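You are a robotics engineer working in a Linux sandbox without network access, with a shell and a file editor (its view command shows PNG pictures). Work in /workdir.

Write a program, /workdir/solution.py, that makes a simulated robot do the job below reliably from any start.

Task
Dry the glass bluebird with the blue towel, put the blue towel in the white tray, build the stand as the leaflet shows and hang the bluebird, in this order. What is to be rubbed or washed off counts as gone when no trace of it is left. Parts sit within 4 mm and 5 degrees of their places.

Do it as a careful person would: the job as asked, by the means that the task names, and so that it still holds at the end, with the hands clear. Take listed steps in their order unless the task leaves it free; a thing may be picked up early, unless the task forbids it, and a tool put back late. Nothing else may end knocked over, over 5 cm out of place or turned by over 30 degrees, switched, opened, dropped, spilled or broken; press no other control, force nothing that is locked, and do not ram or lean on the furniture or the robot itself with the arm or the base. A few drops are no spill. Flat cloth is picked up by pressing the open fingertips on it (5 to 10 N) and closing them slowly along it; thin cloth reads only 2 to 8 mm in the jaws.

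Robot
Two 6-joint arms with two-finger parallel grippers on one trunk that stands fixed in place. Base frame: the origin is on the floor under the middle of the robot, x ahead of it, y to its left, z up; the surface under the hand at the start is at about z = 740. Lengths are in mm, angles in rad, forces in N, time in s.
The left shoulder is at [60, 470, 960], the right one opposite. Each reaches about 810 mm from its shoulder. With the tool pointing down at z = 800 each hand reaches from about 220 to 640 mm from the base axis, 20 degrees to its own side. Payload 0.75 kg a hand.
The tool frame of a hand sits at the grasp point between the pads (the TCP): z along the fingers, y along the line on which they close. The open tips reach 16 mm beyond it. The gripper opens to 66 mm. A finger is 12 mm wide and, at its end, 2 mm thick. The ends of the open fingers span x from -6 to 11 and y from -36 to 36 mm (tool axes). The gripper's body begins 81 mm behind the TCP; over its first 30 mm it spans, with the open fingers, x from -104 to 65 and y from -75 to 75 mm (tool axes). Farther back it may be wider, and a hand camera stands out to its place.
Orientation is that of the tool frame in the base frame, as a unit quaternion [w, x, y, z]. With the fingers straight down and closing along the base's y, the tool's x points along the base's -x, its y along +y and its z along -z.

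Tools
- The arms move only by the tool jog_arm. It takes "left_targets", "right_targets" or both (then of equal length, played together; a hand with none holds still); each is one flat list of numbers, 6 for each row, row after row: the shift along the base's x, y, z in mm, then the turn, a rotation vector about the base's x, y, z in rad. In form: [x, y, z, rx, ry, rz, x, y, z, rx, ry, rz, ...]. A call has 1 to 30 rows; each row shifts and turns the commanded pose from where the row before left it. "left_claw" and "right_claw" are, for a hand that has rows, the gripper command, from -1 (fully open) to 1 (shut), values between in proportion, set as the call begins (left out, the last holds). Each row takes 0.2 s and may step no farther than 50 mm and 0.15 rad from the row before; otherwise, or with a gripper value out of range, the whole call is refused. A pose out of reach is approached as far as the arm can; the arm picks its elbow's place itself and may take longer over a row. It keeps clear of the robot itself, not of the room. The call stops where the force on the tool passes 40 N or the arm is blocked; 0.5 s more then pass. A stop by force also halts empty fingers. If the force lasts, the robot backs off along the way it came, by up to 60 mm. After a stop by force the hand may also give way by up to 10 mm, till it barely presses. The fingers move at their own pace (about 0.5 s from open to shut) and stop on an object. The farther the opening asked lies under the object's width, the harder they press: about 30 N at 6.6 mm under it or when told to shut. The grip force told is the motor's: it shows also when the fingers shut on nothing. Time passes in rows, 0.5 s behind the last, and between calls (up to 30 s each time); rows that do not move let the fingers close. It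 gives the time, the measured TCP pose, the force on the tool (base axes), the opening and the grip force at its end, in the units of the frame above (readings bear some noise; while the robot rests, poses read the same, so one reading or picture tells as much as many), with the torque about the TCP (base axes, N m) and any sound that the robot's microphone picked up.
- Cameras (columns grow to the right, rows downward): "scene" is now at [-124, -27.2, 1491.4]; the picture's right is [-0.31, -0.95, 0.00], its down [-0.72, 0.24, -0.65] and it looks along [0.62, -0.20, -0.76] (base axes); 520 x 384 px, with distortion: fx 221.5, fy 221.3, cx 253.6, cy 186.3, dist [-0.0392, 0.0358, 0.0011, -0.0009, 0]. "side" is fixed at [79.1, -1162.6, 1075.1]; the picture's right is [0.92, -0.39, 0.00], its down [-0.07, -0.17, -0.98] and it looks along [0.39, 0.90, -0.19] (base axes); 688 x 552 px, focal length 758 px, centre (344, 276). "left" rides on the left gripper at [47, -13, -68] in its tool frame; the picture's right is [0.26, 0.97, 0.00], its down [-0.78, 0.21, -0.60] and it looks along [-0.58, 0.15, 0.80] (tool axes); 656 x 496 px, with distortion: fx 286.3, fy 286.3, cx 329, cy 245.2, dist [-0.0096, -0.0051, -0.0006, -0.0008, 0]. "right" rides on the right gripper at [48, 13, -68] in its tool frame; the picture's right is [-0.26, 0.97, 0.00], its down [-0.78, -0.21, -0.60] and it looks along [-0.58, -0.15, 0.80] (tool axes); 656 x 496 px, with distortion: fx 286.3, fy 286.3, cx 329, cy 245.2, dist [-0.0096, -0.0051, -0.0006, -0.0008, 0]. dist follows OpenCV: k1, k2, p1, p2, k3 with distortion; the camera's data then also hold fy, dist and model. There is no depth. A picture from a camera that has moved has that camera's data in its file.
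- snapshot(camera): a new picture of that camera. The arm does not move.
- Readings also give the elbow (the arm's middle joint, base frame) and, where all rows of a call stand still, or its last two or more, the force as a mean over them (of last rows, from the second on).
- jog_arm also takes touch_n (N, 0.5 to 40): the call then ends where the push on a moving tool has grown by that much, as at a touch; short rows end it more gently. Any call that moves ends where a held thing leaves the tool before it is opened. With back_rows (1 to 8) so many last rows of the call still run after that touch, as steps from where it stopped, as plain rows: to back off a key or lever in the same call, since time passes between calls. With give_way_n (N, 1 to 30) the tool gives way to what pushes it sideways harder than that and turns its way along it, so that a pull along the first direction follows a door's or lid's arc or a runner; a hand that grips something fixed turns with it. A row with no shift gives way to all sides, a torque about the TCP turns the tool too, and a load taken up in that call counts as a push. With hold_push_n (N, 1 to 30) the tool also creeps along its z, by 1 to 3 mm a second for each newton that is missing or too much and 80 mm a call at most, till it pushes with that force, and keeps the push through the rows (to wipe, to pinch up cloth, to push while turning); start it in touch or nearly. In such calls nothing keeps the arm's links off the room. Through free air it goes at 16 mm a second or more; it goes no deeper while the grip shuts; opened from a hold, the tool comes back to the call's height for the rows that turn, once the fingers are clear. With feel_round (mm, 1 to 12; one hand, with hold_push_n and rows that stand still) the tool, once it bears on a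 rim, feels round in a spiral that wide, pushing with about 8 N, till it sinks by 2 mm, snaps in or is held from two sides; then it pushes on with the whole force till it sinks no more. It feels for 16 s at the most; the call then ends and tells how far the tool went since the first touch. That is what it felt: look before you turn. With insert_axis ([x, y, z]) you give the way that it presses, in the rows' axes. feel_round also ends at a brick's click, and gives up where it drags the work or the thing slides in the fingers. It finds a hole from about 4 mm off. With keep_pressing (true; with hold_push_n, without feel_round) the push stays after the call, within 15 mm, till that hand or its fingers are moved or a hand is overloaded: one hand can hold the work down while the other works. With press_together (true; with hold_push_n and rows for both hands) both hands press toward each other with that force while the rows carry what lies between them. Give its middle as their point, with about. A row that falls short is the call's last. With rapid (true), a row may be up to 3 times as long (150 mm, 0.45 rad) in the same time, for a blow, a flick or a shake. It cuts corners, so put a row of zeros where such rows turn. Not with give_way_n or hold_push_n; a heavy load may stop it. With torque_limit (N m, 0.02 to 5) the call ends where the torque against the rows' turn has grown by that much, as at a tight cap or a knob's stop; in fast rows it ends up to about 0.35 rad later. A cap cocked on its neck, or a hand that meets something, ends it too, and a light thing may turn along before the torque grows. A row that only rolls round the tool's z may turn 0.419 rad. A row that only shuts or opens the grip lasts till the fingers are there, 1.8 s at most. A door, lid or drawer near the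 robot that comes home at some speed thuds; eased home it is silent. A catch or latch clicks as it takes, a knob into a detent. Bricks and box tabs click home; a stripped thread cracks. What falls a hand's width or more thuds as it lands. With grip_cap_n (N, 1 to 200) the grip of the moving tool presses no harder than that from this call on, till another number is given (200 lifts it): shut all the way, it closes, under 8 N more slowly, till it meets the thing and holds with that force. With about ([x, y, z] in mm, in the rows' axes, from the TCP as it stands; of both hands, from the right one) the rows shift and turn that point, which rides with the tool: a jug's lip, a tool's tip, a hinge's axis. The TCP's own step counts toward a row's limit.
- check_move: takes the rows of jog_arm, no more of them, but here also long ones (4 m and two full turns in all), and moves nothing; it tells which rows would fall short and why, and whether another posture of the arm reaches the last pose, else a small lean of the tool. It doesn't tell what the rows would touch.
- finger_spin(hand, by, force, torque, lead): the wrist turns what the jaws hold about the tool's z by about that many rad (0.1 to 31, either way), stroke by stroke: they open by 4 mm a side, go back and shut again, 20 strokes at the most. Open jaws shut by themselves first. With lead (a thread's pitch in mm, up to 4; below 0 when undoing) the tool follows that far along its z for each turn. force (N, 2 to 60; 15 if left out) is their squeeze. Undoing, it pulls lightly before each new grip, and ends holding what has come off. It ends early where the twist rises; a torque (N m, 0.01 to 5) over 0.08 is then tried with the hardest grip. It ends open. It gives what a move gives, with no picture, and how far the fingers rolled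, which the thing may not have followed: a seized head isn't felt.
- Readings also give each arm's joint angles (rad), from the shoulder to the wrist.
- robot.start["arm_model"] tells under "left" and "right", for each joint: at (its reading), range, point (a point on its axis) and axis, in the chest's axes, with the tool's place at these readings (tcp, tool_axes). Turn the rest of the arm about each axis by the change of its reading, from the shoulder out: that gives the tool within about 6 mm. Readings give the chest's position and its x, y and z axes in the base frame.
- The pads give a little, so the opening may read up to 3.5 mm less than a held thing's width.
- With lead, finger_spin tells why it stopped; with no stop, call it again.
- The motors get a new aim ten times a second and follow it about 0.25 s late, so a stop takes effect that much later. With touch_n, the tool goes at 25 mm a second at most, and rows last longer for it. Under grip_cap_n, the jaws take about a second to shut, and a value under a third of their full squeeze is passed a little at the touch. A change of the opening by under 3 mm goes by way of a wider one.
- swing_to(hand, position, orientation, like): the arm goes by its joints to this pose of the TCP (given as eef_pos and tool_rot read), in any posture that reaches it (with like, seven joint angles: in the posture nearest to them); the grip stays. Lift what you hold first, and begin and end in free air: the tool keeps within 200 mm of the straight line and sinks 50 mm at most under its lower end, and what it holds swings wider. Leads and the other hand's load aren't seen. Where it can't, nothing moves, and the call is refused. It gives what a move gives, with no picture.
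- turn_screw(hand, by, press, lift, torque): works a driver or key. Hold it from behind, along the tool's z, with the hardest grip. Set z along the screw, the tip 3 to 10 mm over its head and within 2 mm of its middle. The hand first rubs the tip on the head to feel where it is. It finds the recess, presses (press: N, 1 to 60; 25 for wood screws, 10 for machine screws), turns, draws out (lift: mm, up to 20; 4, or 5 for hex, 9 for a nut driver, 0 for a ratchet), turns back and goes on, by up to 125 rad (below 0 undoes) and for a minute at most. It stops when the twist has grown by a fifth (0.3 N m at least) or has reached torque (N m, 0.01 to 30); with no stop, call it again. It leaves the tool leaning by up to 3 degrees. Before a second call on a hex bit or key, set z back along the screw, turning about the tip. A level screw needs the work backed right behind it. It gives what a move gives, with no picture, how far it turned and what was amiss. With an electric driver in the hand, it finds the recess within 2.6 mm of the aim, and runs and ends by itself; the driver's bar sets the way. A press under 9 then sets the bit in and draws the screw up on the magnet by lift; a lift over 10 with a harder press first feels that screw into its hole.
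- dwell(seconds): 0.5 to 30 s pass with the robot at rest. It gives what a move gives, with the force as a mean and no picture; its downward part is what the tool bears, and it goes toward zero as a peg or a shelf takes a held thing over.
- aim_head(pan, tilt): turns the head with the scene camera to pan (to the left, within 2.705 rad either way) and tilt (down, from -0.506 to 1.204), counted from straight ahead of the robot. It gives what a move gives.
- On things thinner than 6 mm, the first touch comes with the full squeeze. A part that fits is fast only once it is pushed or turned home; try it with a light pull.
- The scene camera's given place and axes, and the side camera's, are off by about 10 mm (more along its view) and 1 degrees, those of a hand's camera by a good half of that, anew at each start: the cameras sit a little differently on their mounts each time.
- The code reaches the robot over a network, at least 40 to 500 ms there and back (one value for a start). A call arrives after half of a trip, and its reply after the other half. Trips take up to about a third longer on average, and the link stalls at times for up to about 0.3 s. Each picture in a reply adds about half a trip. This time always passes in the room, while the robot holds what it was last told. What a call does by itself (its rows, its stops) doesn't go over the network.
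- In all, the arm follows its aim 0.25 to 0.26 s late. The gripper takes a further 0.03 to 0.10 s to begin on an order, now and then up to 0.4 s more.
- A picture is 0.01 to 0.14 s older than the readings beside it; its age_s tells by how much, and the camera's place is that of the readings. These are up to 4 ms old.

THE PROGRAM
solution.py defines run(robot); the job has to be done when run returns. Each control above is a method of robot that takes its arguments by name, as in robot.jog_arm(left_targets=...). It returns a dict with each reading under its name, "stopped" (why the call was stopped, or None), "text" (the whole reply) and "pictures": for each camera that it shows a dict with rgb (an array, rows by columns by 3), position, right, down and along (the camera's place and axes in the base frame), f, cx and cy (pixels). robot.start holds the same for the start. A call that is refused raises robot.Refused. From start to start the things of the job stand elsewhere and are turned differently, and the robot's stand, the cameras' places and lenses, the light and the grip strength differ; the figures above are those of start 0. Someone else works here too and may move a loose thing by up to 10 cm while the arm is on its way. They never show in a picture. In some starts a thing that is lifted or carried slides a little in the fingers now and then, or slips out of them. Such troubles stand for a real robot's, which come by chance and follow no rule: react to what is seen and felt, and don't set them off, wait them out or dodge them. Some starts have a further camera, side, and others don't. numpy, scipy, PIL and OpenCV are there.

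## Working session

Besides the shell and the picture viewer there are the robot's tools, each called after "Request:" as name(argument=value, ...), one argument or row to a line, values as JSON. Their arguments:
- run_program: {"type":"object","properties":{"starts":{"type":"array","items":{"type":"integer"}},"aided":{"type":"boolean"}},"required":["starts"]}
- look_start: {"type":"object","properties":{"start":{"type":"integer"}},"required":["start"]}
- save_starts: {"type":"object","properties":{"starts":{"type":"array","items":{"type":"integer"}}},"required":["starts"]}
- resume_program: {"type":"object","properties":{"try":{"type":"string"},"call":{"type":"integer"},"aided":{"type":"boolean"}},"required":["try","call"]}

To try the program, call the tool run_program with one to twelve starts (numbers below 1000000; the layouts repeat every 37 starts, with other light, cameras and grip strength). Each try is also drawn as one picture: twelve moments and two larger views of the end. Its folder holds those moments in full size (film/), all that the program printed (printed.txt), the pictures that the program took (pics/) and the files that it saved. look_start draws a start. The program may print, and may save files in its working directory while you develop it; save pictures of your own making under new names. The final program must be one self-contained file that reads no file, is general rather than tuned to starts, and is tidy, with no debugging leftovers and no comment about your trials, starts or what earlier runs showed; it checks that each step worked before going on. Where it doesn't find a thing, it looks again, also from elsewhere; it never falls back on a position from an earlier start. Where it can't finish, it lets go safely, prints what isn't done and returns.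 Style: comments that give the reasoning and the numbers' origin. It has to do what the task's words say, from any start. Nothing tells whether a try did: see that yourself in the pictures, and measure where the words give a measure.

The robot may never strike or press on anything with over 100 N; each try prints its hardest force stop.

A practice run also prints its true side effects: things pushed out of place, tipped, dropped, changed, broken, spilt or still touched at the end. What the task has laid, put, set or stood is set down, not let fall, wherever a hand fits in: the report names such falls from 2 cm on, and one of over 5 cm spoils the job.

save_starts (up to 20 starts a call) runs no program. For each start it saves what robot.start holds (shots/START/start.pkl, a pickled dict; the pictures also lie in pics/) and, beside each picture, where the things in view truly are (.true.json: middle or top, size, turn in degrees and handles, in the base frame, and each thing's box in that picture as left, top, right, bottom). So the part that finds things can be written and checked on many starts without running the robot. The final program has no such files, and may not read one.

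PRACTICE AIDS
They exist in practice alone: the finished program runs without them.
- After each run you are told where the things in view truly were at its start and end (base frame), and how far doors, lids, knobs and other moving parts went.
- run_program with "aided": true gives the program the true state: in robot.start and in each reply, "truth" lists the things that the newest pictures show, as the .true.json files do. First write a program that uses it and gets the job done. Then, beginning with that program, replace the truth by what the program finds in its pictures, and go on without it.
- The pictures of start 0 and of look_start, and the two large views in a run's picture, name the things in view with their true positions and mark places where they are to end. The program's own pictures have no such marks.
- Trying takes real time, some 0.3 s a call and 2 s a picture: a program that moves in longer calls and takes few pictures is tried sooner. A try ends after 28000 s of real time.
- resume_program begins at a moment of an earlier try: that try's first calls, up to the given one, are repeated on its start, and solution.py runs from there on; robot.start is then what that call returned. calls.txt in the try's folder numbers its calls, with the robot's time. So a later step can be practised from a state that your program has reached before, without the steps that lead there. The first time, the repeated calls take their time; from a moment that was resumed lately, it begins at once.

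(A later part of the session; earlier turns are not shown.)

```bash
cd /workdir && cat src/g_rig.py
```

```text
# ----------------------------------------------------------------------------------------------
# The robot as a whole: what stands in its way, and looking
# ----------------------------------------------------------------------------------------------
HOME = {"left": pose((300, 400, 1050), tool_axes(0, 0)), "right": pose((300, -560, 1050), tool_axes(0, 0))}
ROOM = {"table": Box((150, -1500, 600), (1200, 900, TABLE)), "platform": Box((-400, -700, 600), (185, 700, 835))}
# Until the table has been surveyed, anything as tall as an upright may stand on it, and a leaflet at its back.
UNSEEN = {"unseen": Box((200, -1500, 600), (1200, 900, TABLE + 215)), "unseen back": Box((590, -1500, 600), (1200, 900, TABLE + 275))}
# Overlapping patches that cover each arm's part of the table, from the middle outward.
ZONES = {"right": [(530, -20), (460, -250), (640, -330), (520, -470)], "left": [(530, 0), (440, 190), (640, 20)]}
# What a thing may lie on or against; these must not mask it in a search.
PARTNERS = {"bird": ("block",), "holder": RODS, "upright": ("holder", "bar"), "bar": ("hook",), "hook": ("bar", "holder"),
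            "towel": ("base", "bird", "block", "bar", "holder", "hook")}
# The bird's panes lie so close together that two thirds of its edges may fit at a wrong place.
SURE = {"bird": 0.72}


def patch(centre, half_x, half_y):
    return grid((-half_x, 0, half_x), (-half_y, 0, half_y), 0) + centre


def fresh_lines(views, centre, novelty=1.0, rise=1.0, front=np.zeros(3)):
    """Rates lines of sight: they should have that rise (1: from straight above), go toward front
    and differ from those of the views."""
    used = [unit(view.camera[:3, 3] - centre) for view in views]

    def worth(lines):
        apart = np.min([np.linalg.norm(unit(lines) - u, axis=1) for u in used] + [np.full(len(lines), 0.7)], 0)
        return novelty * apart - (2 if rise == 1 else 4) * np.abs(unit(lines)[:, 2] - rise) + 3 * unit(lines) @ front
    return worth


class Rig:
    def __init__(self, robot):
        self.robot, self.last = robot, robot.start
        self.rng, self.belief, self.touching = np.random.default_rng(1), Belief(), False
        self.room, self.lost, self.strayed, self.kept, self.cloth = dict(ROOM), set(), set(), 0, None
        self.low, self.high = np.full(2, 1e4), np.full(2, -1e4)     # the bounds of the job's things and the bare table beside them
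        self.arms = self.left, self.right = Arm(self, "left"), Arm(self, "right")

    def call(self, name, **arguments):
        self.last = getattr(self.robot, name)(**arguments)
        for arm in self.arms:
            q = inverse(arm.side, arm.reading())
            if np.isfinite(q).all():
                self.belief.move_arm(arm.side, q)
        return self.last

    def lose(self, name):
        """The thing is not where it was. Its old place only tells where to begin to look."""
        if self.belief.parent[name]:
            self.belief.attach(name, None)
        self.lost.add(name)
        self.strayed.add(name)

    def check_grips(self):
        for arm in self.arms:
            if arm.held and arm.opening < arm.least_gap:
                name, arm.held = arm.held, None
                self.lose(name)
                raise Trouble("the %s slipped out of the %s hand" % (name, arm.side))

    def things(self):
        return [name for name in self.belief.value if name.split()[-1] in KINDS and kind_of(name).solids and name not in self.lost]

    def obstacles(self, ignore=()):
        boxes = [box for name, box in self.room.items() if name not in ignore]
        if "unseen" not in self.room:       # other people's things lie to the right of the job's, and a leaflet stands behind them
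            boxes += [Box((150, -1500, 600), (1200, self.low[1] - 25, TABLE + 22)), Box((590, -1500, 600), (1200, self.low[1] - 110, TABLE + 275))]
        for name in self.things():
            if name not in ignore and name not in (self.left.held, self.right.held):
                boxes += [box.moved(self.belief[name]) for box in kind_of(name).solids]
        return boxes

    def gap(self, name, other):
        return clearance(moved_balls(self.belief[name], kind_of(name).balls), [box.moved(self.belief[other]) for box in kind_of(other).solids])

    @contextlib.contextmanager
    def reserving(self, placed):
        """Counts things as if they stood at these places too; placed holds (name, pose)."""
        before = self.room
        self.room = {**before, **{(len(before), k, j): box.moved(T) for k, (name, T) in enumerate(placed) for j, box in enumerate(kind_of(name).solids)}}
        try:
            yield
        finally:
            self.room = before

    @contextlib.contextmanager
    def without(self, *names):
        """Counts things as if they had been taken away."""
        before, self.lost = self.lost, self.lost | set(names)
        try:
            yield
        finally:
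            self.lost = before

    def park(self, arm):
        if arm.miss(HOME[arm.side]) > 30 and not any(arm.travel(HOME[arm.side], margin) for margin in (25, 12, 5)):
            raise Trouble("the %s arm has no free way back" % arm.side)

    def viewpoints(self, arm, points, distance, worth, through, margin):
        """Tool poses, best first, from which the hand's camera has the points in free sight, from
        not much farther than distance. worth rates the lines from the points to the camera;
        through names the things that the points belong to."""
        n, mount, lens = 6000, self.belief.value[arm.side + " camera"], arm.lens
        lens.hidden = finger_mask(lens, mount, arm.opening)
        # Draw the tool's axes about the outward direction, and the spot in the picture.
        out = points.mean(0) - SHOULDER[arm.side]
        R = tool_axes(np.arctan2(out[1], out[0]) + self.rng.normal(size=n) * 0.9, self.rng.uniform(-0.3, 1.9, n), self.rng.uniform(-2.9, 2.9, n))
        spot = self.rng.uniform((-0.55, -0.6, 1), (0.55, 0.4, 1), (n, 3))
        far = distance * np.exp(self.rng.uniform(0, 0.8, n))
        sight = (R @ (unit(spot) @ mount[:3, :3].T)[..., None])[..., 0] * far[:, None]
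        T = pose(points.mean(0) - sight - R @ mount[:3, 3], R)
        q = inverse(arm.side, T)
        keep = (joint_room(q) > 0.06) & (sight[:, 2] < 0.25 * far)
        T, q, sight, far = T[keep], q[keep], sight[keep], far[keep]
        cameras = T @ mount
        eyes = cameras[:, None, :3, 3]
        pixels = lens.pixel((points - eyes) @ cameras[:, :3, :3], np.eye(4))
        seen = np.all([lens.sees(pixels + d) for d in ((25, 0), (-25, 0), (0, 25), (0, -25))], 0)
        seen &= ~balls_block(arm.other.balls(arm.other.posture, load=False), points, eyes)
        for name in set(self.things()) - set(through):
            for box in kind_of(name).solids:
                seen &= box.moved(self.belief[name]).entry(points, eyes - points) > 1
        score = 4 * seen.mean(1) - np.log(far / distance) - 0.12 * np.linalg.norm(q - arm.posture, axis=1) + worth(-sight)
        best = [k for k in np.argsort(-score)[:600] if seen[k].any()]
        for k in range(0, len(best), 50):
            yield from T[best[k:k + 50]][arm.room(q[best[k:k + 50]]) > margin]

    def view(self, arm, points, distance, worth, through, margin=22.0):
        for T in itertools.islice(self.viewpoints(arm, points, distance, worth, through, margin), 0, 60, 12):
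            if arm.travel(T, margin):
                return arm.look()
        return None

    def keep(self, view):
        """Gives a view its own camera pose in the belief, so that it serves after the arm has moved
        on. The last ten are kept."""
        name, self.kept = "view %d" % (self.kept % 10), self.kept + 1
        self.belief.put(name, np.eye(4), np.zeros(6), view.name)
        self.belief.attach(name, None)
        view.name, view.number = name, self.kept
        return view

    def overview(self, points, distance, earlier=(), novelty=1.0, rise=1.0, front=np.zeros(3)):
        """A kept view of the points by the nearer free arm, in a list that is empty if there is none."""
        centre = points.mean(0)
        for arm in sorted((a for a in self.arms if not a.held), key=lambda a: norm(centre + 200 * front - SHOULDER[a.side])):
            if not arm.other.held and norm(arm.other.tool[:2, 3] - centre[:2]) < 380:
                self.park(arm.other)
            arm.jaws(66)
            view = self.view(arm, points, distance, fresh_lines(earlier, centre, novelty, rise, front), set(self.things()) - {"leaflet"}, 25)
            if view is not None:
                return [self.keep(view)]
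        return []

    def edge_fit(self, views, name, tries=2, found=None):
        return self.belief.fit(views, [name], [other for other in self.things() if other != name], tries, self.rng, found)

    def trusted(self, fit, share=0.5):
        """Corrects the belief by a fit if enough of the edges were where they should be."""
        good = bool(fit.count >= 12 and fit.share > share and fit.surprise < 40)
        if good:
            self.belief.accept(fit)
        return good

    def match(self, view, name, tries=2):
        return self.trusted(self.edge_fit([view], name, tries))

    def sights(self, views, name):
        masks = set(self.things()) - {name, *PARTNERS.get(name.split()[-1], ())}
        for view in views:
            view.camera = self.belief[view.name]
        return [Sight(view, [box.moved(self.belief[other]) for other in masks for box in kind_of(other).covers]) for view in views]

    def note(self, name):
        self.lost.discard(name)
        if name != "leaflet":
            corners = at(self.belief[name], kind_of(name).corners)[:, :2]
            self.low, self.high = np.minimum(self.low, corners.min(0)), np.maximum(self.high, corners.max(0))

    def adopt(self, views, name, guesses, share, count=0):
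        """Starts the thing anew at whichever guess its edges bear out best, if any. A guess is a
        pose, its spread and a handicap; at least count edge points must be in sight."""
        before, best = self.belief.state(), None
        for T, spread, handicap in guesses:
            self.belief.put(name, T, spread)
            fit = self.edge_fit(views, name, 8 if handicap else 4, None if handicap else T)
            if best is None or fit.score - handicap * fit.count > best[0]:
                best = fit.score - handicap * fit.count, fit, self.belief.state()
        self.belief.restore(best[2])
        if best[1].count < count or not self.trusted(best[1], share):
            self.belief.restore(before)
            return False
        self.note(name)
        return True

    def spot(self, views, name):
        """Finds a thing in the views, also where someone has moved it; tells whether it did."""
        known, kind = name in self.things(), kind_of(name)
        stay = self.edge_fit(views, name, 4) if known else None
        if name == "hook" or (known and self.belief.parent[name]):      # a search in one view cannot tell their poses
            return known and self.trusted(stay, 0.55)
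        if name in self.lost and name in SEATS:
            return len(views) > 1 and self.spot_fallen(views, name)
        if not known:
            return self.spot_anew(views, name, None)
        corners, stick = at(self.belief[name], kind.corners), name in ("bar", *RODS)
        if not (stick and corners[:, 2].mean() > TABLE + 12) and self.spot_anew(views, name, stay):
            return True
        # Only its holes tell which way up the bar is, and only its two ends which way an upright lies.
        if stick and stay.share < 0.9 and (name == "bar" or views[-1].sees(views[-1].pixel(corners)).all()):
            spread = np.maximum(self.belief.doubt(name), lying(10, 0.1))
            if self.adopt(views, name, [(self.belief[name] @ twin, spread, 0) for twin in kind.twins], max(0.6, stay.share + 0.06)):
                return True
        return self.trusted(stay, SURE.get(name, 0.55))

    def spot_anew(self, views, name, stay):
        """Searches for a thing that lies flat. A new place has to fit clearly better than the old one, whose fit is stay."""
        kind, sights, looks = kind_of(name), self.sights(views, name), LOOKS[name.split()[-1]]
        rests = kind.rests if name != "bird" else np.concatenate([[pose(BLOCK_TOP * EZ)] * 2, kind.rests])
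        found, value = search(sights, looks, rests, self.rng)
        if value <= 0.72 or (stay and likeness(sights, looks, self.belief[name][None])[0] > value - 0.06):
            return False
        share = max(SURE.get(name, 0.6), stay.share + 0.1) if stay else 0.6
        if stay and self.trusted(self.edge_fit(views, name, 2, found), share):       # it was the arm that was off
            return True
        return self.adopt(views, name, [(found @ twin, lying(40, 0.2), 0) for twin in kind.twins], share)

    def spot_fallen(self, views, name):
        """A thing that fell may lie on another or lean on it, which takes two views to tell. That has
        to explain the edges clearly better than lying flat on the table does."""
        kind, sights, guesses = kind_of(name), self.sights(views, name), []
        raised = np.concatenate([shifted(kind.rests, height * EZ) for height in (10, SLAB_TOP, 32, BLOCK_TOP)])
        for rests, spread, handicap in ((kind.rests, lying(40, 0.2), 0), (raised, loose(8, 0.15), 0.1)):
            found, value = search(sights, LOOKS[name.split()[-1]], rests, self.rng)
            guesses += [(found @ twin, spread, handicap) for twin in kind.twins if value > 0.5]
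        return bool(guesses) and self.adopt(views, name, guesses, 0.62, 70)

    def spot_towel(self, views):
        """The towel's frame has y along its longer side."""
        self.cloth = find_towel(self.sights(views, "towel"))
        if self.cloth is None:
            return False
        middle, (width, length), angle = cv2.minAreaRect(self.cloth[:, :2].astype(np.float32))
        found = flat(*(self.cloth[:, :2].mean(0) + middle) / 2, np.radians(angle + 90 * (width > length)))
        self.belief.put("towel", shifted(found, (self.support(found[:3, 3], "towel") - TABLE) * EZ), lying(5, 0.1))
        self.note("towel")
        return True

    def support(self, point, name):
        """The height of what the open fingertips would meet about that point."""
        above = ring(point, 30, 8) * (1, 1, 0) + (TABLE + 70) * EZ
        return TABLE + 70 - min(box.entry(above, 0 * above - EZ).min() for box in self.obstacles((name, *RODS)))

    def spot_hook(self, views):
        """Brass lumps in the views are looked at from near by, till one proves to be the hook. Three
        quarters of its outline may fit a wrong pose, so a poor fit counts only after many views."""
        sights, tried = self.sights(views, "hook"), [np.zeros(3)]
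        for _ in range(3):
            cube, value = find_cube(sights, self.rng, lambda p: on_table(p) & (np.linalg.norm(p[..., None, :] - tried, axis=-1).min(-1) > 40))
            if value < 0.6:
                break
            tried.append(cube)
            close = []
            for distance, rise, share in ((150, 1, 1), (120, 1, 0.8), (120, 0.7, 0.78), (120, 0.6, 0.74), (120, 1, 0.66)):
                close += self.overview(patch(cube, 25, 25), distance, close, 3.0, rise)
                near = self.sights(close, "hook")
                better, value = find_cube(near, self.rng, lambda p: np.linalg.norm(p - tried[-1], axis=-1) < 45)
                if value < 0.6:
                    break
                cube = better
                if len(close) > 1:
                    T, misfit = find_hook(near, cube, self.rng)
                    if misfit < 2.2 and self.adopt(close, "hook", [(T, loose(10, 0.15), 0)], share):
                        return True
        return False

    def find(self, views, name):
        if name == "towel":
            return self.spot_towel(views)
        if name == "hook":
            return (name in self.things() and self.trusted(self.edge_fit(views, name, 4), 0.78)) or self.spot_hook(views)
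        return self.spot(views, name)

    def match_all(self, view, name):
        """Matches what the thing stands on or hangs from, from the bottom up, then the thing itself."""
        parent = self.belief.parent[name]
        if parent in KINDS:
            self.match_all(view, parent)
        return self.match(view, name)

    def seated(self, name):
        """Whether a thing that sits in another is seen there, in up to three views from the side."""
        points, views = at(self.belief[name], kind_of(name).corners[::3]), []
        for _ in range(3):
            views += self.overview(points, 200, views, 2.0, 0.35, -self.belief["base"][:3, 1] * (name == "bird"))
            if views and self.match_all(views[-1], name):
                return True
        return False

    def locate(self, name):
        """Looks for a thing at its last place, then in a seat that it may have dropped into, then
        about that place, then all over the table."""
        places = [(patch(vec(x, y, TABLE), 130, 180), 380) for zones in ZONES.values() for x, y in zones]
        if name in self.belief.value:
            last = self.belief[name]
            if self.belief.parent[name]:
                if self.seated(name):
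                    return
                self.locate("base")         # someone may have moved the whole stand
                if self.seated(name):
                    return
                self.lose(name)
            else:
                for T, spread, parent in (seats[name] for seats in (STORED, SEATS) if name in seats and name in self.lost):
                    if norm(at(self.belief[parent], T[:3, 3]) - last[:3, 3]) < 200:
                        self.belief.put(name, T, spread, parent)
                        self.lost.discard(name)
                        if self.seated(name):
                            return
                        self.lose(name)
            corners = at(last, kind_of(name).corners)
            centre, half = corners.mean(0), np.ptp(corners, axis=0) / 2
            below = vec(*centre[:2], TABLE)
            places.sort(key=lambda place: norm(place[0].mean(0) - below))
            places = [(patch(below, 150, 150), 330)] * 2 + places
            if name not in self.lost:
                places.insert(0, (patch(centre, half[0] + 10, half[1] + 10), 110 + 0.9 * norm(half)))
        views = []
        for k, (points, distance) in enumerate(places):
            views += self.overview(points, distance, views[-2:])
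            views = [view for view in views[-4:] if view.number > self.kept - 10]
            if views and self.find(views, name):
                return
            if k and name in self.things():
                self.lose(name)
        raise Trouble("the %s was not found" % name)

    def calibrate(self, arm):
        """The fingers in their own camera's picture tell where that camera really sits."""
        names, before, good = ["%s finger%+d" % (arm.side, s) for s in (-1, 1)], self.belief.state(), True
        for opening in (45, 66):
            arm.jaws(opening)
            view = arm.look()
            view.hidden[:] = False
            for s, name in zip((-1, 1), names):
                self.belief.put(name, pose((0, s * arm.opening / 2, 0)), loose(0.05, 0.0005), arm.side)
            good = good and self.trusted(self.belief.fit([view], names, (), 16, self.rng), 0.75)
        if not good:        # a dark background hides the dark fingers; a later view will serve
            self.belief.restore(before)
        return good

    def survey(self):
        """Both hands look over the table from above. The base is easy to tell in a single view, so
        it calibrates the arms; the other things are then sought in all the views together."""
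        self.room.update(UNSEEN)
        belief, calibrated, views = self.belief, set(), []
        wanted = ("base", "leaflet", "holder", "bird", "tray", "bar", "towel")
        for _ in range(3):
            earlier, views = views, []
            for arm in (self.left, self.right):
                self.park(arm.other)
                for x, y in ZONES[arm.side]:
                    points = patch(vec(x, y, TABLE), 130, 180)
                    view = self.view(arm, points, 380, fresh_lines(earlier + views, points.mean(0)), wanted, 25)
                    if view is not None:
                        if arm not in calibrated and self.calibrate(arm):
                            calibrated.add(arm)
                            view = arm.look()
                        self.spot([view], "base")
                        views.append(self.keep(view))
            for name in wanted:
                if name not in belief.value and self.find(views, name):
                    if name == "bird":
                        belief.put("block", flat(*belief[name][:2, 3], yaw_of(belief[name])), lying(2, 0.02))
                    for rod in RODS if name == "holder" else ():
                        belief.put(rod, *STORED[rod])
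            if len(calibrated) == 2 and all(name in belief.value for name in wanted):
                break
        else:
            raise Trouble("not found: " + (", ".join(name for name in wanted if name not in belief.value) or "the fingers in their cameras"))
        self.room = dict(ROOM)
        edge = bare_up_to(self.sights(views, "table"), self.low[0], self.low[1] - 25)
        if not self.spot_hook(views):
            self.locate("hook")
        self.low[1] = min(self.low[1], edge + 45)
```

```bash
cd /workdir && cat src/f_arm.py && cat dev/aid.py && cat dev/ed.py
```

```text
# ----------------------------------------------------------------------------------------------
# The arms. All poses given to an Arm are true ones; it turns them into commands.
# ----------------------------------------------------------------------------------------------
# A joint stays put until its command leads by the edge of a friction band: LAG_WIDTH to either
# side of a middle that gravity shifts by LAG_SAG for each 300 mm of the joint's lever. Both were
# measured in slow steps to and fro; they differ by a third from one start to another.
LAG_WIDTH = vec(0.002, 0.011, 0.006, 0.002, 0.003, 0.002)
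LAG_SAG = vec(0, 0.011, 0.005, 0.012, 0.004, 0)
LAG_LOCAL = vec(0.0015, 0.004, 0.003, 0.003, 0.003, 0.002)      # what that leaves open at one posture
STIFFNESS = vec(150, 220, 300, 45, 100, 20)                     # N m for each radian of lead, from pressing on the table
SEEN_STEP = vec(0.0011, 0.0011, 0.0013, 0.003, 0.002, 0.004)    # a smaller change is lost in the encoders' steps


def arm_jacobian(side, q):
    T = forward(side, q + 1e-4 * np.vstack([np.zeros(6), np.eye(6)]))[0]
    return np.c_[T[1:, :3, 3] - T[0, :3, 3], turn_of(T[1:, :3, :3] @ T[0, :3, :3].T)].T / 1e-4


class Lag:
    """A Kalman filter on how far the commands lead the joints. Its state: the error of the tracked
    command (the robot never tells it), then for each joint the sag, the width and both edges' rest."""

    def __init__(self, side):
        self.side = side
        self.x = np.r_[np.zeros(6), LAG_SAG, LAG_WIDTH, np.zeros(12)]
        self.P = np.diag(np.r_[np.zeros(6), 0.3 * LAG_SAG, 0.3 * LAG_WIDTH, LAG_LOCAL, LAG_LOCAL] ** 2)

    def lose_command(self, creep):
        self.P[:6], self.P[:, :6] = 0, 0
        self.P[:6, :6] = np.diag((loose(6.0, 0.012) + creep * np.r_[EZ, 0, 0, 0]) ** 2)

    def rows(self, q, push):
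        J = arm_jacobian(self.side, q)
        frame = np.eye(6)
        frame[3:, 3:] = forward(self.side, q)[0][:3, :3]
        return np.hstack([-np.linalg.solve(J, frame)] + [np.diag(d) for d in (J[2] / 300, push, (1 + push) / 2, (1 - push) / 2)])

    def lead(self, q, push):
        return self.rows(q, push) @ self.x

    def learn(self, q, push, lead, which, way):
        """Takes in the leads of the joints that slid; returns the tracked command's correction."""
        keep = np.exp(-0.02 - way / 0.4)
        self.x[18:] *= keep
        self.P[18:] *= keep
        self.P[:, 18:] *= keep
        self.P[18:, 18:] += np.diag(np.tile(LAG_LOCAL, 2) ** 2) * (1 - keep ** 2)
        H = self.rows(q, push)[which]
        noise = (0.5 * SEEN_STEP + min(way, 0.3) * 0.008)[which]        # a fast joint coasts into its band
        gain = self.P @ H.T @ np.linalg.inv(H @ self.P @ H.T + np.diag(noise ** 2))
        self.x += gain @ np.clip(lead[which] - H @ self.x, -0.06, 0.06)
        self.P -= gain @ H @ self.P
        error, self.x[:6] = self.x[:6].copy(), 0
        return error


class Arm:
    def __init__(self, rig, side):
        self.rig, self.side, self.belief = rig, side, rig.belief
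        self.held, self.least_gap, self.setbacks, self.grey = None, 0.0, 0, None
        self.way_on, self.way_back = [], []         # tool poses that it is about to pass, and that lead out of touch
        self.lens = View(rig.last["pictures"][side])
        self.told_mount = inv(self.reading()) @ self.lens.told
        self.lag = Lag(side)
        self.belief.put(side, ARM_ERROR, ARM_SPREAD)
        self.belief.put(side + " slack", np.zeros(6), SLACK_SPREAD)
        self.belief.put(side + " camera", self.told_mount, MOUNT_SPREAD, side)
        self.belief.move_arm(side, inverse(side, self.reading()))
        self.guess_command()

    def guess_command(self, creep=0.0):
        """After the robot has set the command itself, about creep under where the arm rests."""
        q, self.push = self.belief.joints[self.side], np.zeros(6)
        self.command = shifted(forward(self.side, q + self.lag.lead(q, self.push))[0], -creep * EZ)
        self.lag.lose_command(creep)

    def value(self, name):
        return self.rig.last[self.side + "_" + name]

    def reading(self):
        w, x, y, z = self.value("tool_rot")
        return pose(self.value("eef_pos"), Rotation.from_quat([x, y, z, w]).as_matrix())

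    @property
    def tool(self):
        return self.belief[self.side]

    @property
    def opening(self):
        return max(float(self.value("finger_gap")), 0.0)

    def read_joints(self, T):
        """The joint readings at which the tool truly stands at T (any array of poses)."""
        want = inverse(self.side, T)
        q = want - self.belief.value[self.side][:6]
        for _ in range(3):
            q = q + np.nan_to_num(want - inverse(self.side, self.belief.tool_at(self.side, q)))
        return q

    @property
    def other(self):
        return self.rig.right if self.side == "left" else self.rig.left

    @property
    def posture(self):
        return inverse(self.side, self.tool)

    def balls(self, q, opening=None, load=True):
        T, elbow, wrist = forward(self.side, q)
        own = [finger_balls(self.opening if opening is None else opening), palm_balls(self.side)]
        if load and self.held:
            own.append(moved_balls(self.belief.value[self.held], kind_of(self.held).balls))
        return np.concatenate([moved_balls(T, part) for part in own] + [link_balls(self.side, elbow, wrist)], -2)

    def room(self, q, ignore=(), opening=None, load=True):
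        """The least gap to anything, the other arm included, for any array of true postures."""
        mine = self.balls(np.nan_to_num(q), opening, load)
        least = clearance(mine, self.rig.obstacles(ignore))
        if "other arm" not in ignore:
            theirs = self.other.balls(inverse(self.other.side, np.array([self.other.tool, *self.other.way_on]))).reshape(-1, 4)
            theirs = theirs[np.isfinite(theirs).all(1)]
            flat_ = mine.reshape(-1, 4)
            square = (flat_[:, :3] ** 2).sum(1)[:, None] + (theirs[:, :3] ** 2).sum(1) - 2 * flat_[:, :3] @ theirs[:, :3].T
            gaps = (np.sqrt(np.maximum(square, 0)) - theirs[:, 3]).min(1) - flat_[:, 3]
            least = np.minimum(least, gaps.reshape(mine.shape[:-1]).min(-1) - 8)
        return least

    def strain(self, T, opening, ignore=(), slack=0.0):
        """A cost for each of an array of tool poses: it grows toward the joints' limits and toward
        things near the fingers or the arm, and is infinite where the empty hand cannot be."""
        q = inverse(self.side, T)
        bend, palm = joint_room(q) + 0.02 * slack, palm_balls(self.side)
        cost, ok = np.full(bend.shape, np.inf), bend > 0.03
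        ok &= (T[..., 2, :3] @ palm[:, :3].T + T[..., 2, 3:] - palm[:, 3]).min(-1) > TABLE
        if ok.any():
            cases, again = np.unique(np.round(np.c_[q[ok], np.broadcast_to(opening, ok.shape)[ok]], 4), axis=0, return_inverse=True)
            balls, n = self.balls(cases[:, :6], cases[:, 6], load=False), 2 * len(FINGER_BALLS)
            boxes = self.rig.obstacles(ignore)
            fingers, rest = (clearance(part, boxes)[again.ravel()] + slack for part in (balls[:, :n], balls[:, n:]))
            cost[ok] = np.where((fingers > 0) & (rest > 3), 0.25 / (bend[ok] + 0.1) + 1 / (np.abs(fingers) + 0.7) + 8 / (np.abs(rest) + 3), np.inf)
        return cost

    def worst_strain(self, stages, opening, ignore=(), slack=0.0):
        """The largest strain over several such arrays."""
        cost = self.strain(stages[0], opening, ignore, slack)
        for T in stages[1:]:
            ok = np.isfinite(cost)
            cost[ok] = np.maximum(cost[ok], self.strain(T[ok], np.broadcast_to(opening, ok.shape)[ok], ignore, slack))
        return cost

    def send(self, commands, **options):
        """Plays commanded poses. It is a trouble if the arm is stopped or loses what it holds."""
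        for k in range(0, len(commands), 30):
            rows = []
            for T in commands[k:k + 30]:
                rows += [float(x) for x in gap_between(self.command, T)]
                self.command = T
            try:
                reply = self.rig.call("jog_arm", **{self.side + "_targets": rows}, **options)
                stopped = reply["stopped"] or ("out of reach" if "out of reach" in reply["text"] else None)
            except self.rig.robot.Refused as refusal:
                stopped = str(refusal)
            if stopped:
                self.guess_command()
            elif "feel_round" in options:       # its push stays on: 8 N take 10 to 40 mm of these soft arms
                self.guess_command(20.0)
            self.rig.check_grips()
            if stopped and "feel_round" not in options:
                raise Trouble("the %s arm was stopped: %s" % (self.side, stopped))

    def play(self, commands):
        """Sends commands for the joints, in rows as short as the robot asks."""
        rows, last = [], self.command
        for T in forward(self.side, np.array(commands))[0]:
            d = gap_between(last, T)
            n = int(max(norm(d[:3]) / 49, norm(d[3:]) / 0.148)) + 1
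            rows += [nudged(last, d * (k + 1) / n) for k in range(n)]
            last = T
        self.send(rows)

    def rest(self):
        """Takes the commands to the middle of the friction bands, where the arm presses on nothing
        and the jolt of the jaws does not set it sliding."""
        q, self.push = self.belief.joints[self.side], np.zeros(6)
        self.play([q + self.lag.lead(q, self.push)])

    def press(self, force):
        """Bears straight down with that many newtons. A command that is merely lower would also push
        sideways, hard enough to shift the base."""
        q = self.belief.joints[self.side]
        down = -force * arm_jacobian(self.side, q)[2] / 1000 / STIFFNESS
        self.push = np.sign(down) * (np.abs(down) > SEEN_STEP)
        self.play([q + self.lag.lead(q, self.push) + share * down for share in (0.4, 0.6, 0.8, 1, 1, 1)])

    def follow(self, poses):
        """Moves through true poses, one to a row. Each joint's command leads by what friction will
        hold back, and a first row takes that up where a joint turns round."""
        before = self.belief.joints[self.side]
        q = np.vstack([before, self.read_joints(np.array(poses))])
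        if not np.isfinite(q).all():
            raise Trouble("a pose is out of the %s arm's reach" % self.side)
        commands, anchor, moved = [], before.copy(), np.zeros(6)
        for k in range(1, len(q)):
            ahead = q[min(k + 1, len(q) - 1)] - anchor
            moves = np.abs(ahead) > SEEN_STEP
            push = np.where(moves, np.sign(ahead), self.push if k > 1 else 0)
            anchor = np.where(moves, q[k], anchor)
            if k == 1 and np.any(push * (push - self.push)):
                commands.append(q[0] + self.lag.lead(q[0], push))
            moved = np.where(push == self.push, moved, 0) + q[k] - q[k - 1]
            self.push = push
            commands.append(q[k] + self.lag.lead(q[k], push))
        self.play(commands + commands[-1:])
        if not self.rig.touching:
            now = self.belief.joints[self.side]
            short = (q[-1] - now) * self.push
            told = (moved * self.push - short > 0.5 * SEEN_STEP) | (short > SEEN_STEP)
            error = self.lag.learn(now, self.push, commands[-1] - now, told & (self.push != 0), norm(q[-1] - before))
            self.command = pose(self.command[:3, 3] + error[:3], self.command[:3, :3] @ turn(error[3:]))

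    def line(self, *poses, speed=40.0):
        """In straight lines through the poses, at about that many mm a second."""
        rows = []
        for start, end in zip((self.tool, *poses), poses):
            d = gap_between(start, end)
            n = int(max(norm(d[:3]), 150 * norm(d[3:])) / (0.2 * speed)) + 1
            rows += [nudged(start, d * (k + 1) / n) for k in range(n)]
        self.follow(rows)

    def miss(self, T, point=(0, 0, 0)):
        """How far a point of the tool frame is from where it would be at T."""
        return norm(at(self.tool, point) - at(T, point))

    def settle(self, T, tolerance=0.8, point=(0, 0, 0)):
        for _ in range(3):
            self.line(T, speed=25)
            if self.miss(T, point) < tolerance:
                break

    def travel(self, T, margin=20.0, speed=180.0):
        """To T through free air; tells whether there was a way."""
        start, goal = self.posture, inverse(self.side, T)
        if joint_room(goal) < -0.05:
            return False
        ends = np.array([start, goal])
        tight, places = self.room(ends) - 1.5, forward(self.side, ends)[0][:, :3, 3]
        if tight[1] < -1.5:
            return False

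        def free(q):        # the margin may be less near an end that has less room itself
            far = np.linalg.norm(forward(self.side, q)[0][:, None, :3, 3] - places, axis=-1)
            return self.room(q) > np.minimum(margin, (tight + 0.15 * far).min(1))

        path = find_path(start, goal, free, self.rig.rng)
        if path is None:
            return False
        dense = forward(self.side, np.vstack([np.linspace(a, b, int(norm(b - a) / 0.01) + 2)[1:] for a, b in zip(path, path[1:])]))[0]
        steps = np.maximum(np.linalg.norm(np.diff(dense[:, :3, 3], axis=0), axis=1),
                           300 * np.linalg.norm(np.diff(dense[:, :3, :3], axis=0), axis=(1, 2)) / np.sqrt(2))
        way = np.r_[0, np.cumsum(steps)]
        n = int(way[-1] / (0.2 * speed)) + 3
        share = np.arange(1, n + 1) / n
        share -= np.sin(2 * np.pi * share) / (2 * np.pi) * min(1.0, 3.0 / n + 0.15)    # ease in and out
        self.way_back = []
        self.follow(dense[np.minimum(np.searchsorted(way, share * way[-1] - 1e-6), len(dense) - 1)])
        return True

    def jaws(self, opening, **options):
        self.send([self.command], **{self.side + "_claw": float(np.clip(1 - opening / 33.0, -1, 1))}, **options)

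    def look(self):
        view = View(self.rig.robot.snapshot(camera=self.side)["pictures"][self.side])
        self.belief.move_arm(self.side, inverse(self.side, view.told @ inv(self.told_mount)))
        view.name, view.camera = self.side + " camera", self.belief[self.side + " camera"]
        view.hidden = finger_mask(view, self.belief.value[view.name], self.opening)
        view.arms = self.other.balls(self.other.posture, load=False)
        if self.grey is None:       # the first look is at the table, and the exposure never changes
            self.grey = view.table_colour()
        view.balance(self.grey)
        return view
import pickle, copy, time, traceback
np.set_printoptions(precision=1,suppress=True,linewidth=170)
LOG=[]; CALLS=[]; TAG=['']; TRACE=[]; RIG=[]
def note(*a): TRACE.append('%5.0f %3d '%(RIG[0].last['clock'] if RIG else 0,len(LOG))+'  '*(len(TAG)-1)+' '.join(str(x) for x in a))
_look=Arm.look
def look(self):
    v=_look(self)
    LOG.append(dict(name=TAG[-1],side=self.side,jpg=cv2.imencode('.png',np.clip(v.rgb*110,0,255).astype(np.uint8))[1],view={k:x for k,x in v.__dict__.items() if k not in('rgb','hidden','maps')},opening=self.opening,
       value=copy.deepcopy(self.belief.value),parent=dict(self.belief.parent),joints=dict(self.belief.joints),slot=dict(self.belief.slot),P=self.belief.P.astype(np.float32),clock=self.rig.last['clock'],fits=[],
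       held=[a.held for a in self.rig.arms],lost=set(self.rig.lost)))
    v.entry=LOG[-1]
    return v
Arm.look=look
_fit=Belief.fit
def fit(self,views,names,*a,**k):
    f=_fit(self,views,names,*a,**k); val=self.changed(f.step); f.names=names; f.logs=[]
    f.moved=gap_between(self.value[names[0]],val[names[0]])
    for v in views:
        if hasattr(v,'entry') and f.count:
            f.logs.append(dict(names=list(names),share=f.share,count=f.count,surprise=f.surprise,camera=self.frame(v.name,val),poses=[self.frame(n,val) for n in names],ok=False)); v.entry['fits'].append(f.logs[-1])
    return f
Belief.fit=fit
_trusted=Rig.trusted
def trusted(self,f,*a):
    ok=_trusted(self,f,*a)
    for l in f.logs: l['ok']=ok
    if f.count: note('fit' if ok else 'NOFIT',f.names[0],'%.2f/%d/%.0f'%(f.share,f.count,f.surprise),'d%.1f/%.1f'%(norm(f.moved[:3]),57*norm(f.moved[3:])))
    return ok
Rig.trusted=trusted
_call=Rig.call
def call(self,name,**a):
    o=_call(self,name,**a)
    if not RIG: RIG.append(self)
    if o.get('stopped') or 'hear' in o['text'] or 'sound' in o['text']: note('REPLY',o['text'][:300].replace('\n',' '))
    CALLS.append(dict(name=name,tag=TAG[-1],args=a,reply={k:v for k,v in o.items() if k!='pictures'},cmd={x.side:x.command.copy() for x in self.arms},tool={x.side:x.tool for x in self.arms},look=len(LOG)))
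    return o
Rig.call=call
def show(x):
    if isinstance(x,Arm): return x.side[0].upper()
    if isinstance(x,(str,int,bool,np.integer)): return str(x)
    if isinstance(x,float): return '%.2f'%x
    if isinstance(x,np.ndarray) and x.shape==(4,4): return '(%.0f,%.0f,%.0f;%.0f)'%(*x[:3,3],np.degrees(yaw_of(x)))
    if isinstance(x,tuple) and len(x)<4: return '<'+','.join(show(y) for y in x)+'>'
    if isinstance(x,Goals): return 'G%d:%.1f'%(len(x.costs),x.costs.min(initial=99))
    return '.'
def traced(cls,name,result=False):
    f=getattr(cls,name)
    def g(self,*a,**k):
        if not result: note(name,*[show(x) for x in a])
        TAG.append(name); t0=time.time()
        try: r=f(self,*a,**k)
        except Trouble as e:
            if not hasattr(e,'noted'): note('TROUBLE',e); e.noted=1
            raise
        finally: TAG.pop()
        if result: note(name,*[show(x) for x in a],'->',show(r),'%.0fs'%(time.time()-t0))
        return r
    setattr(cls,name,g)
for n in 'survey locate spot_hook take pinch check_hold check_upright let_go set_down put_by recover wipe stow_towel place_base drag set_aside line_up insert mount withdraw'.split(): traced(Job,n)
for n in 'wet_panes plan_base best_goal relay spot_towel seated'.split(): traced(Job,n,True)
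_choose=Job.choose
def choose(self,name,*a):
    r=_choose(self,name,*a)
    if 'place_base' not in TAG[-1:] and 'plan_base' not in TAG and np.isfinite(r[0]):
        G=kind_of(name).grasps; note('choose',name,show(r),'at',G.poses[int(r[2])][:3,3],'way',G.poses[int(r[2])][:3,2],'close',G.poses[int(r[2])][:3,1],'slant %.2f'%G.slants[int(r[2])])
    return r
Job.choose=choose
_glints=glints
def glints(*a):
    g=_glints(*a); note('glints',' '.join('-' if np.isnan(x) else str(int(100*x)) for x in g)); return g
_line=Arm.line
def line(self,*p,**k):
    _line(self,*p,**k)
    if self.rig.touching or TAG[-1] in ('insert','mount'): note('line miss',gap_between(p[-1],self.tool)[:3],'F',np.round(self.value('wrist_force')),'gap',self.opening)
Arm.line=line
_run=run
def run(robot):
    try: _run(robot)
    except Exception: traceback.print_exc(); note(traceback.format_exc())
    finally:
        pickle.dump(LOG,open('log.pkl','wb')); pickle.dump(CALLS,open('calls.pkl','wb')); open('trace.txt','w').write('\n'.join(TRACE)+'\n')
        print('clock',RIG[0].last['clock'],'looks',len(LOG))
_spot_towel=Job.spot_towel
def spot_towel(self,v):
    r=_spot_towel(self,v)
    if r and 'tray' in self.belief.value: note('cloth',len(self.cloth)*16,'outside %.3f'%np.any(np.abs(at(inv(self.belief["tray"]), self.cloth)[:, :2]) > TRAY_HALF, axis=1).mean(),at(inv(self.belief['tray']),self.belief['towel'][:3,3]))
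    return r
Job.spot_towel=spot_towel
_press=Arm.press
def press(self,f):
    T=self.tool; _press(self,f); note('press moved',gap_between(T,self.tool)[:3],'F',np.round(self.value('wrist_force')))
Arm.press=press
_rest=Arm.rest
def rest(self):
    T=self.tool; _rest(self); d=gap_between(T,self.tool)[:3]
    if norm(d)>1: note('rest moved',d,'F',np.round(self.value('wrist_force')))
Arm.rest=rest
_jaws=Arm.jaws
def jaws(self,*a,**k):
    T=self.tool; _jaws(self,*a,**k); d=gap_between(T,self.tool)[:3]
    if norm(d)>1.5 and self.rig.touching: note('jaws moved',d)
Arm.jaws=jaws
def sub(p,a,b):
    s=open(p).read(); assert s.count(a)==1,(p,a,s.count(a)); open(p,'w').write(s.replace(a,b))
def between(p,a,b,new):
    s=open(p).read(); i=s.index(a); j=s.index(b,i); open(p,'w').write(s[:i]+new+s[j:])
A='src/a_geom.py'; V='src/c_vision.py'; M='src/d_models.py'; T='src/d_things.py'; S='src/d_things_search.py'; B='src/e_belief.py'; F='src/f_arm.py'; G='src/g_rig.py'; H='src/h_hands.py'; J='src/i_job.py'
```

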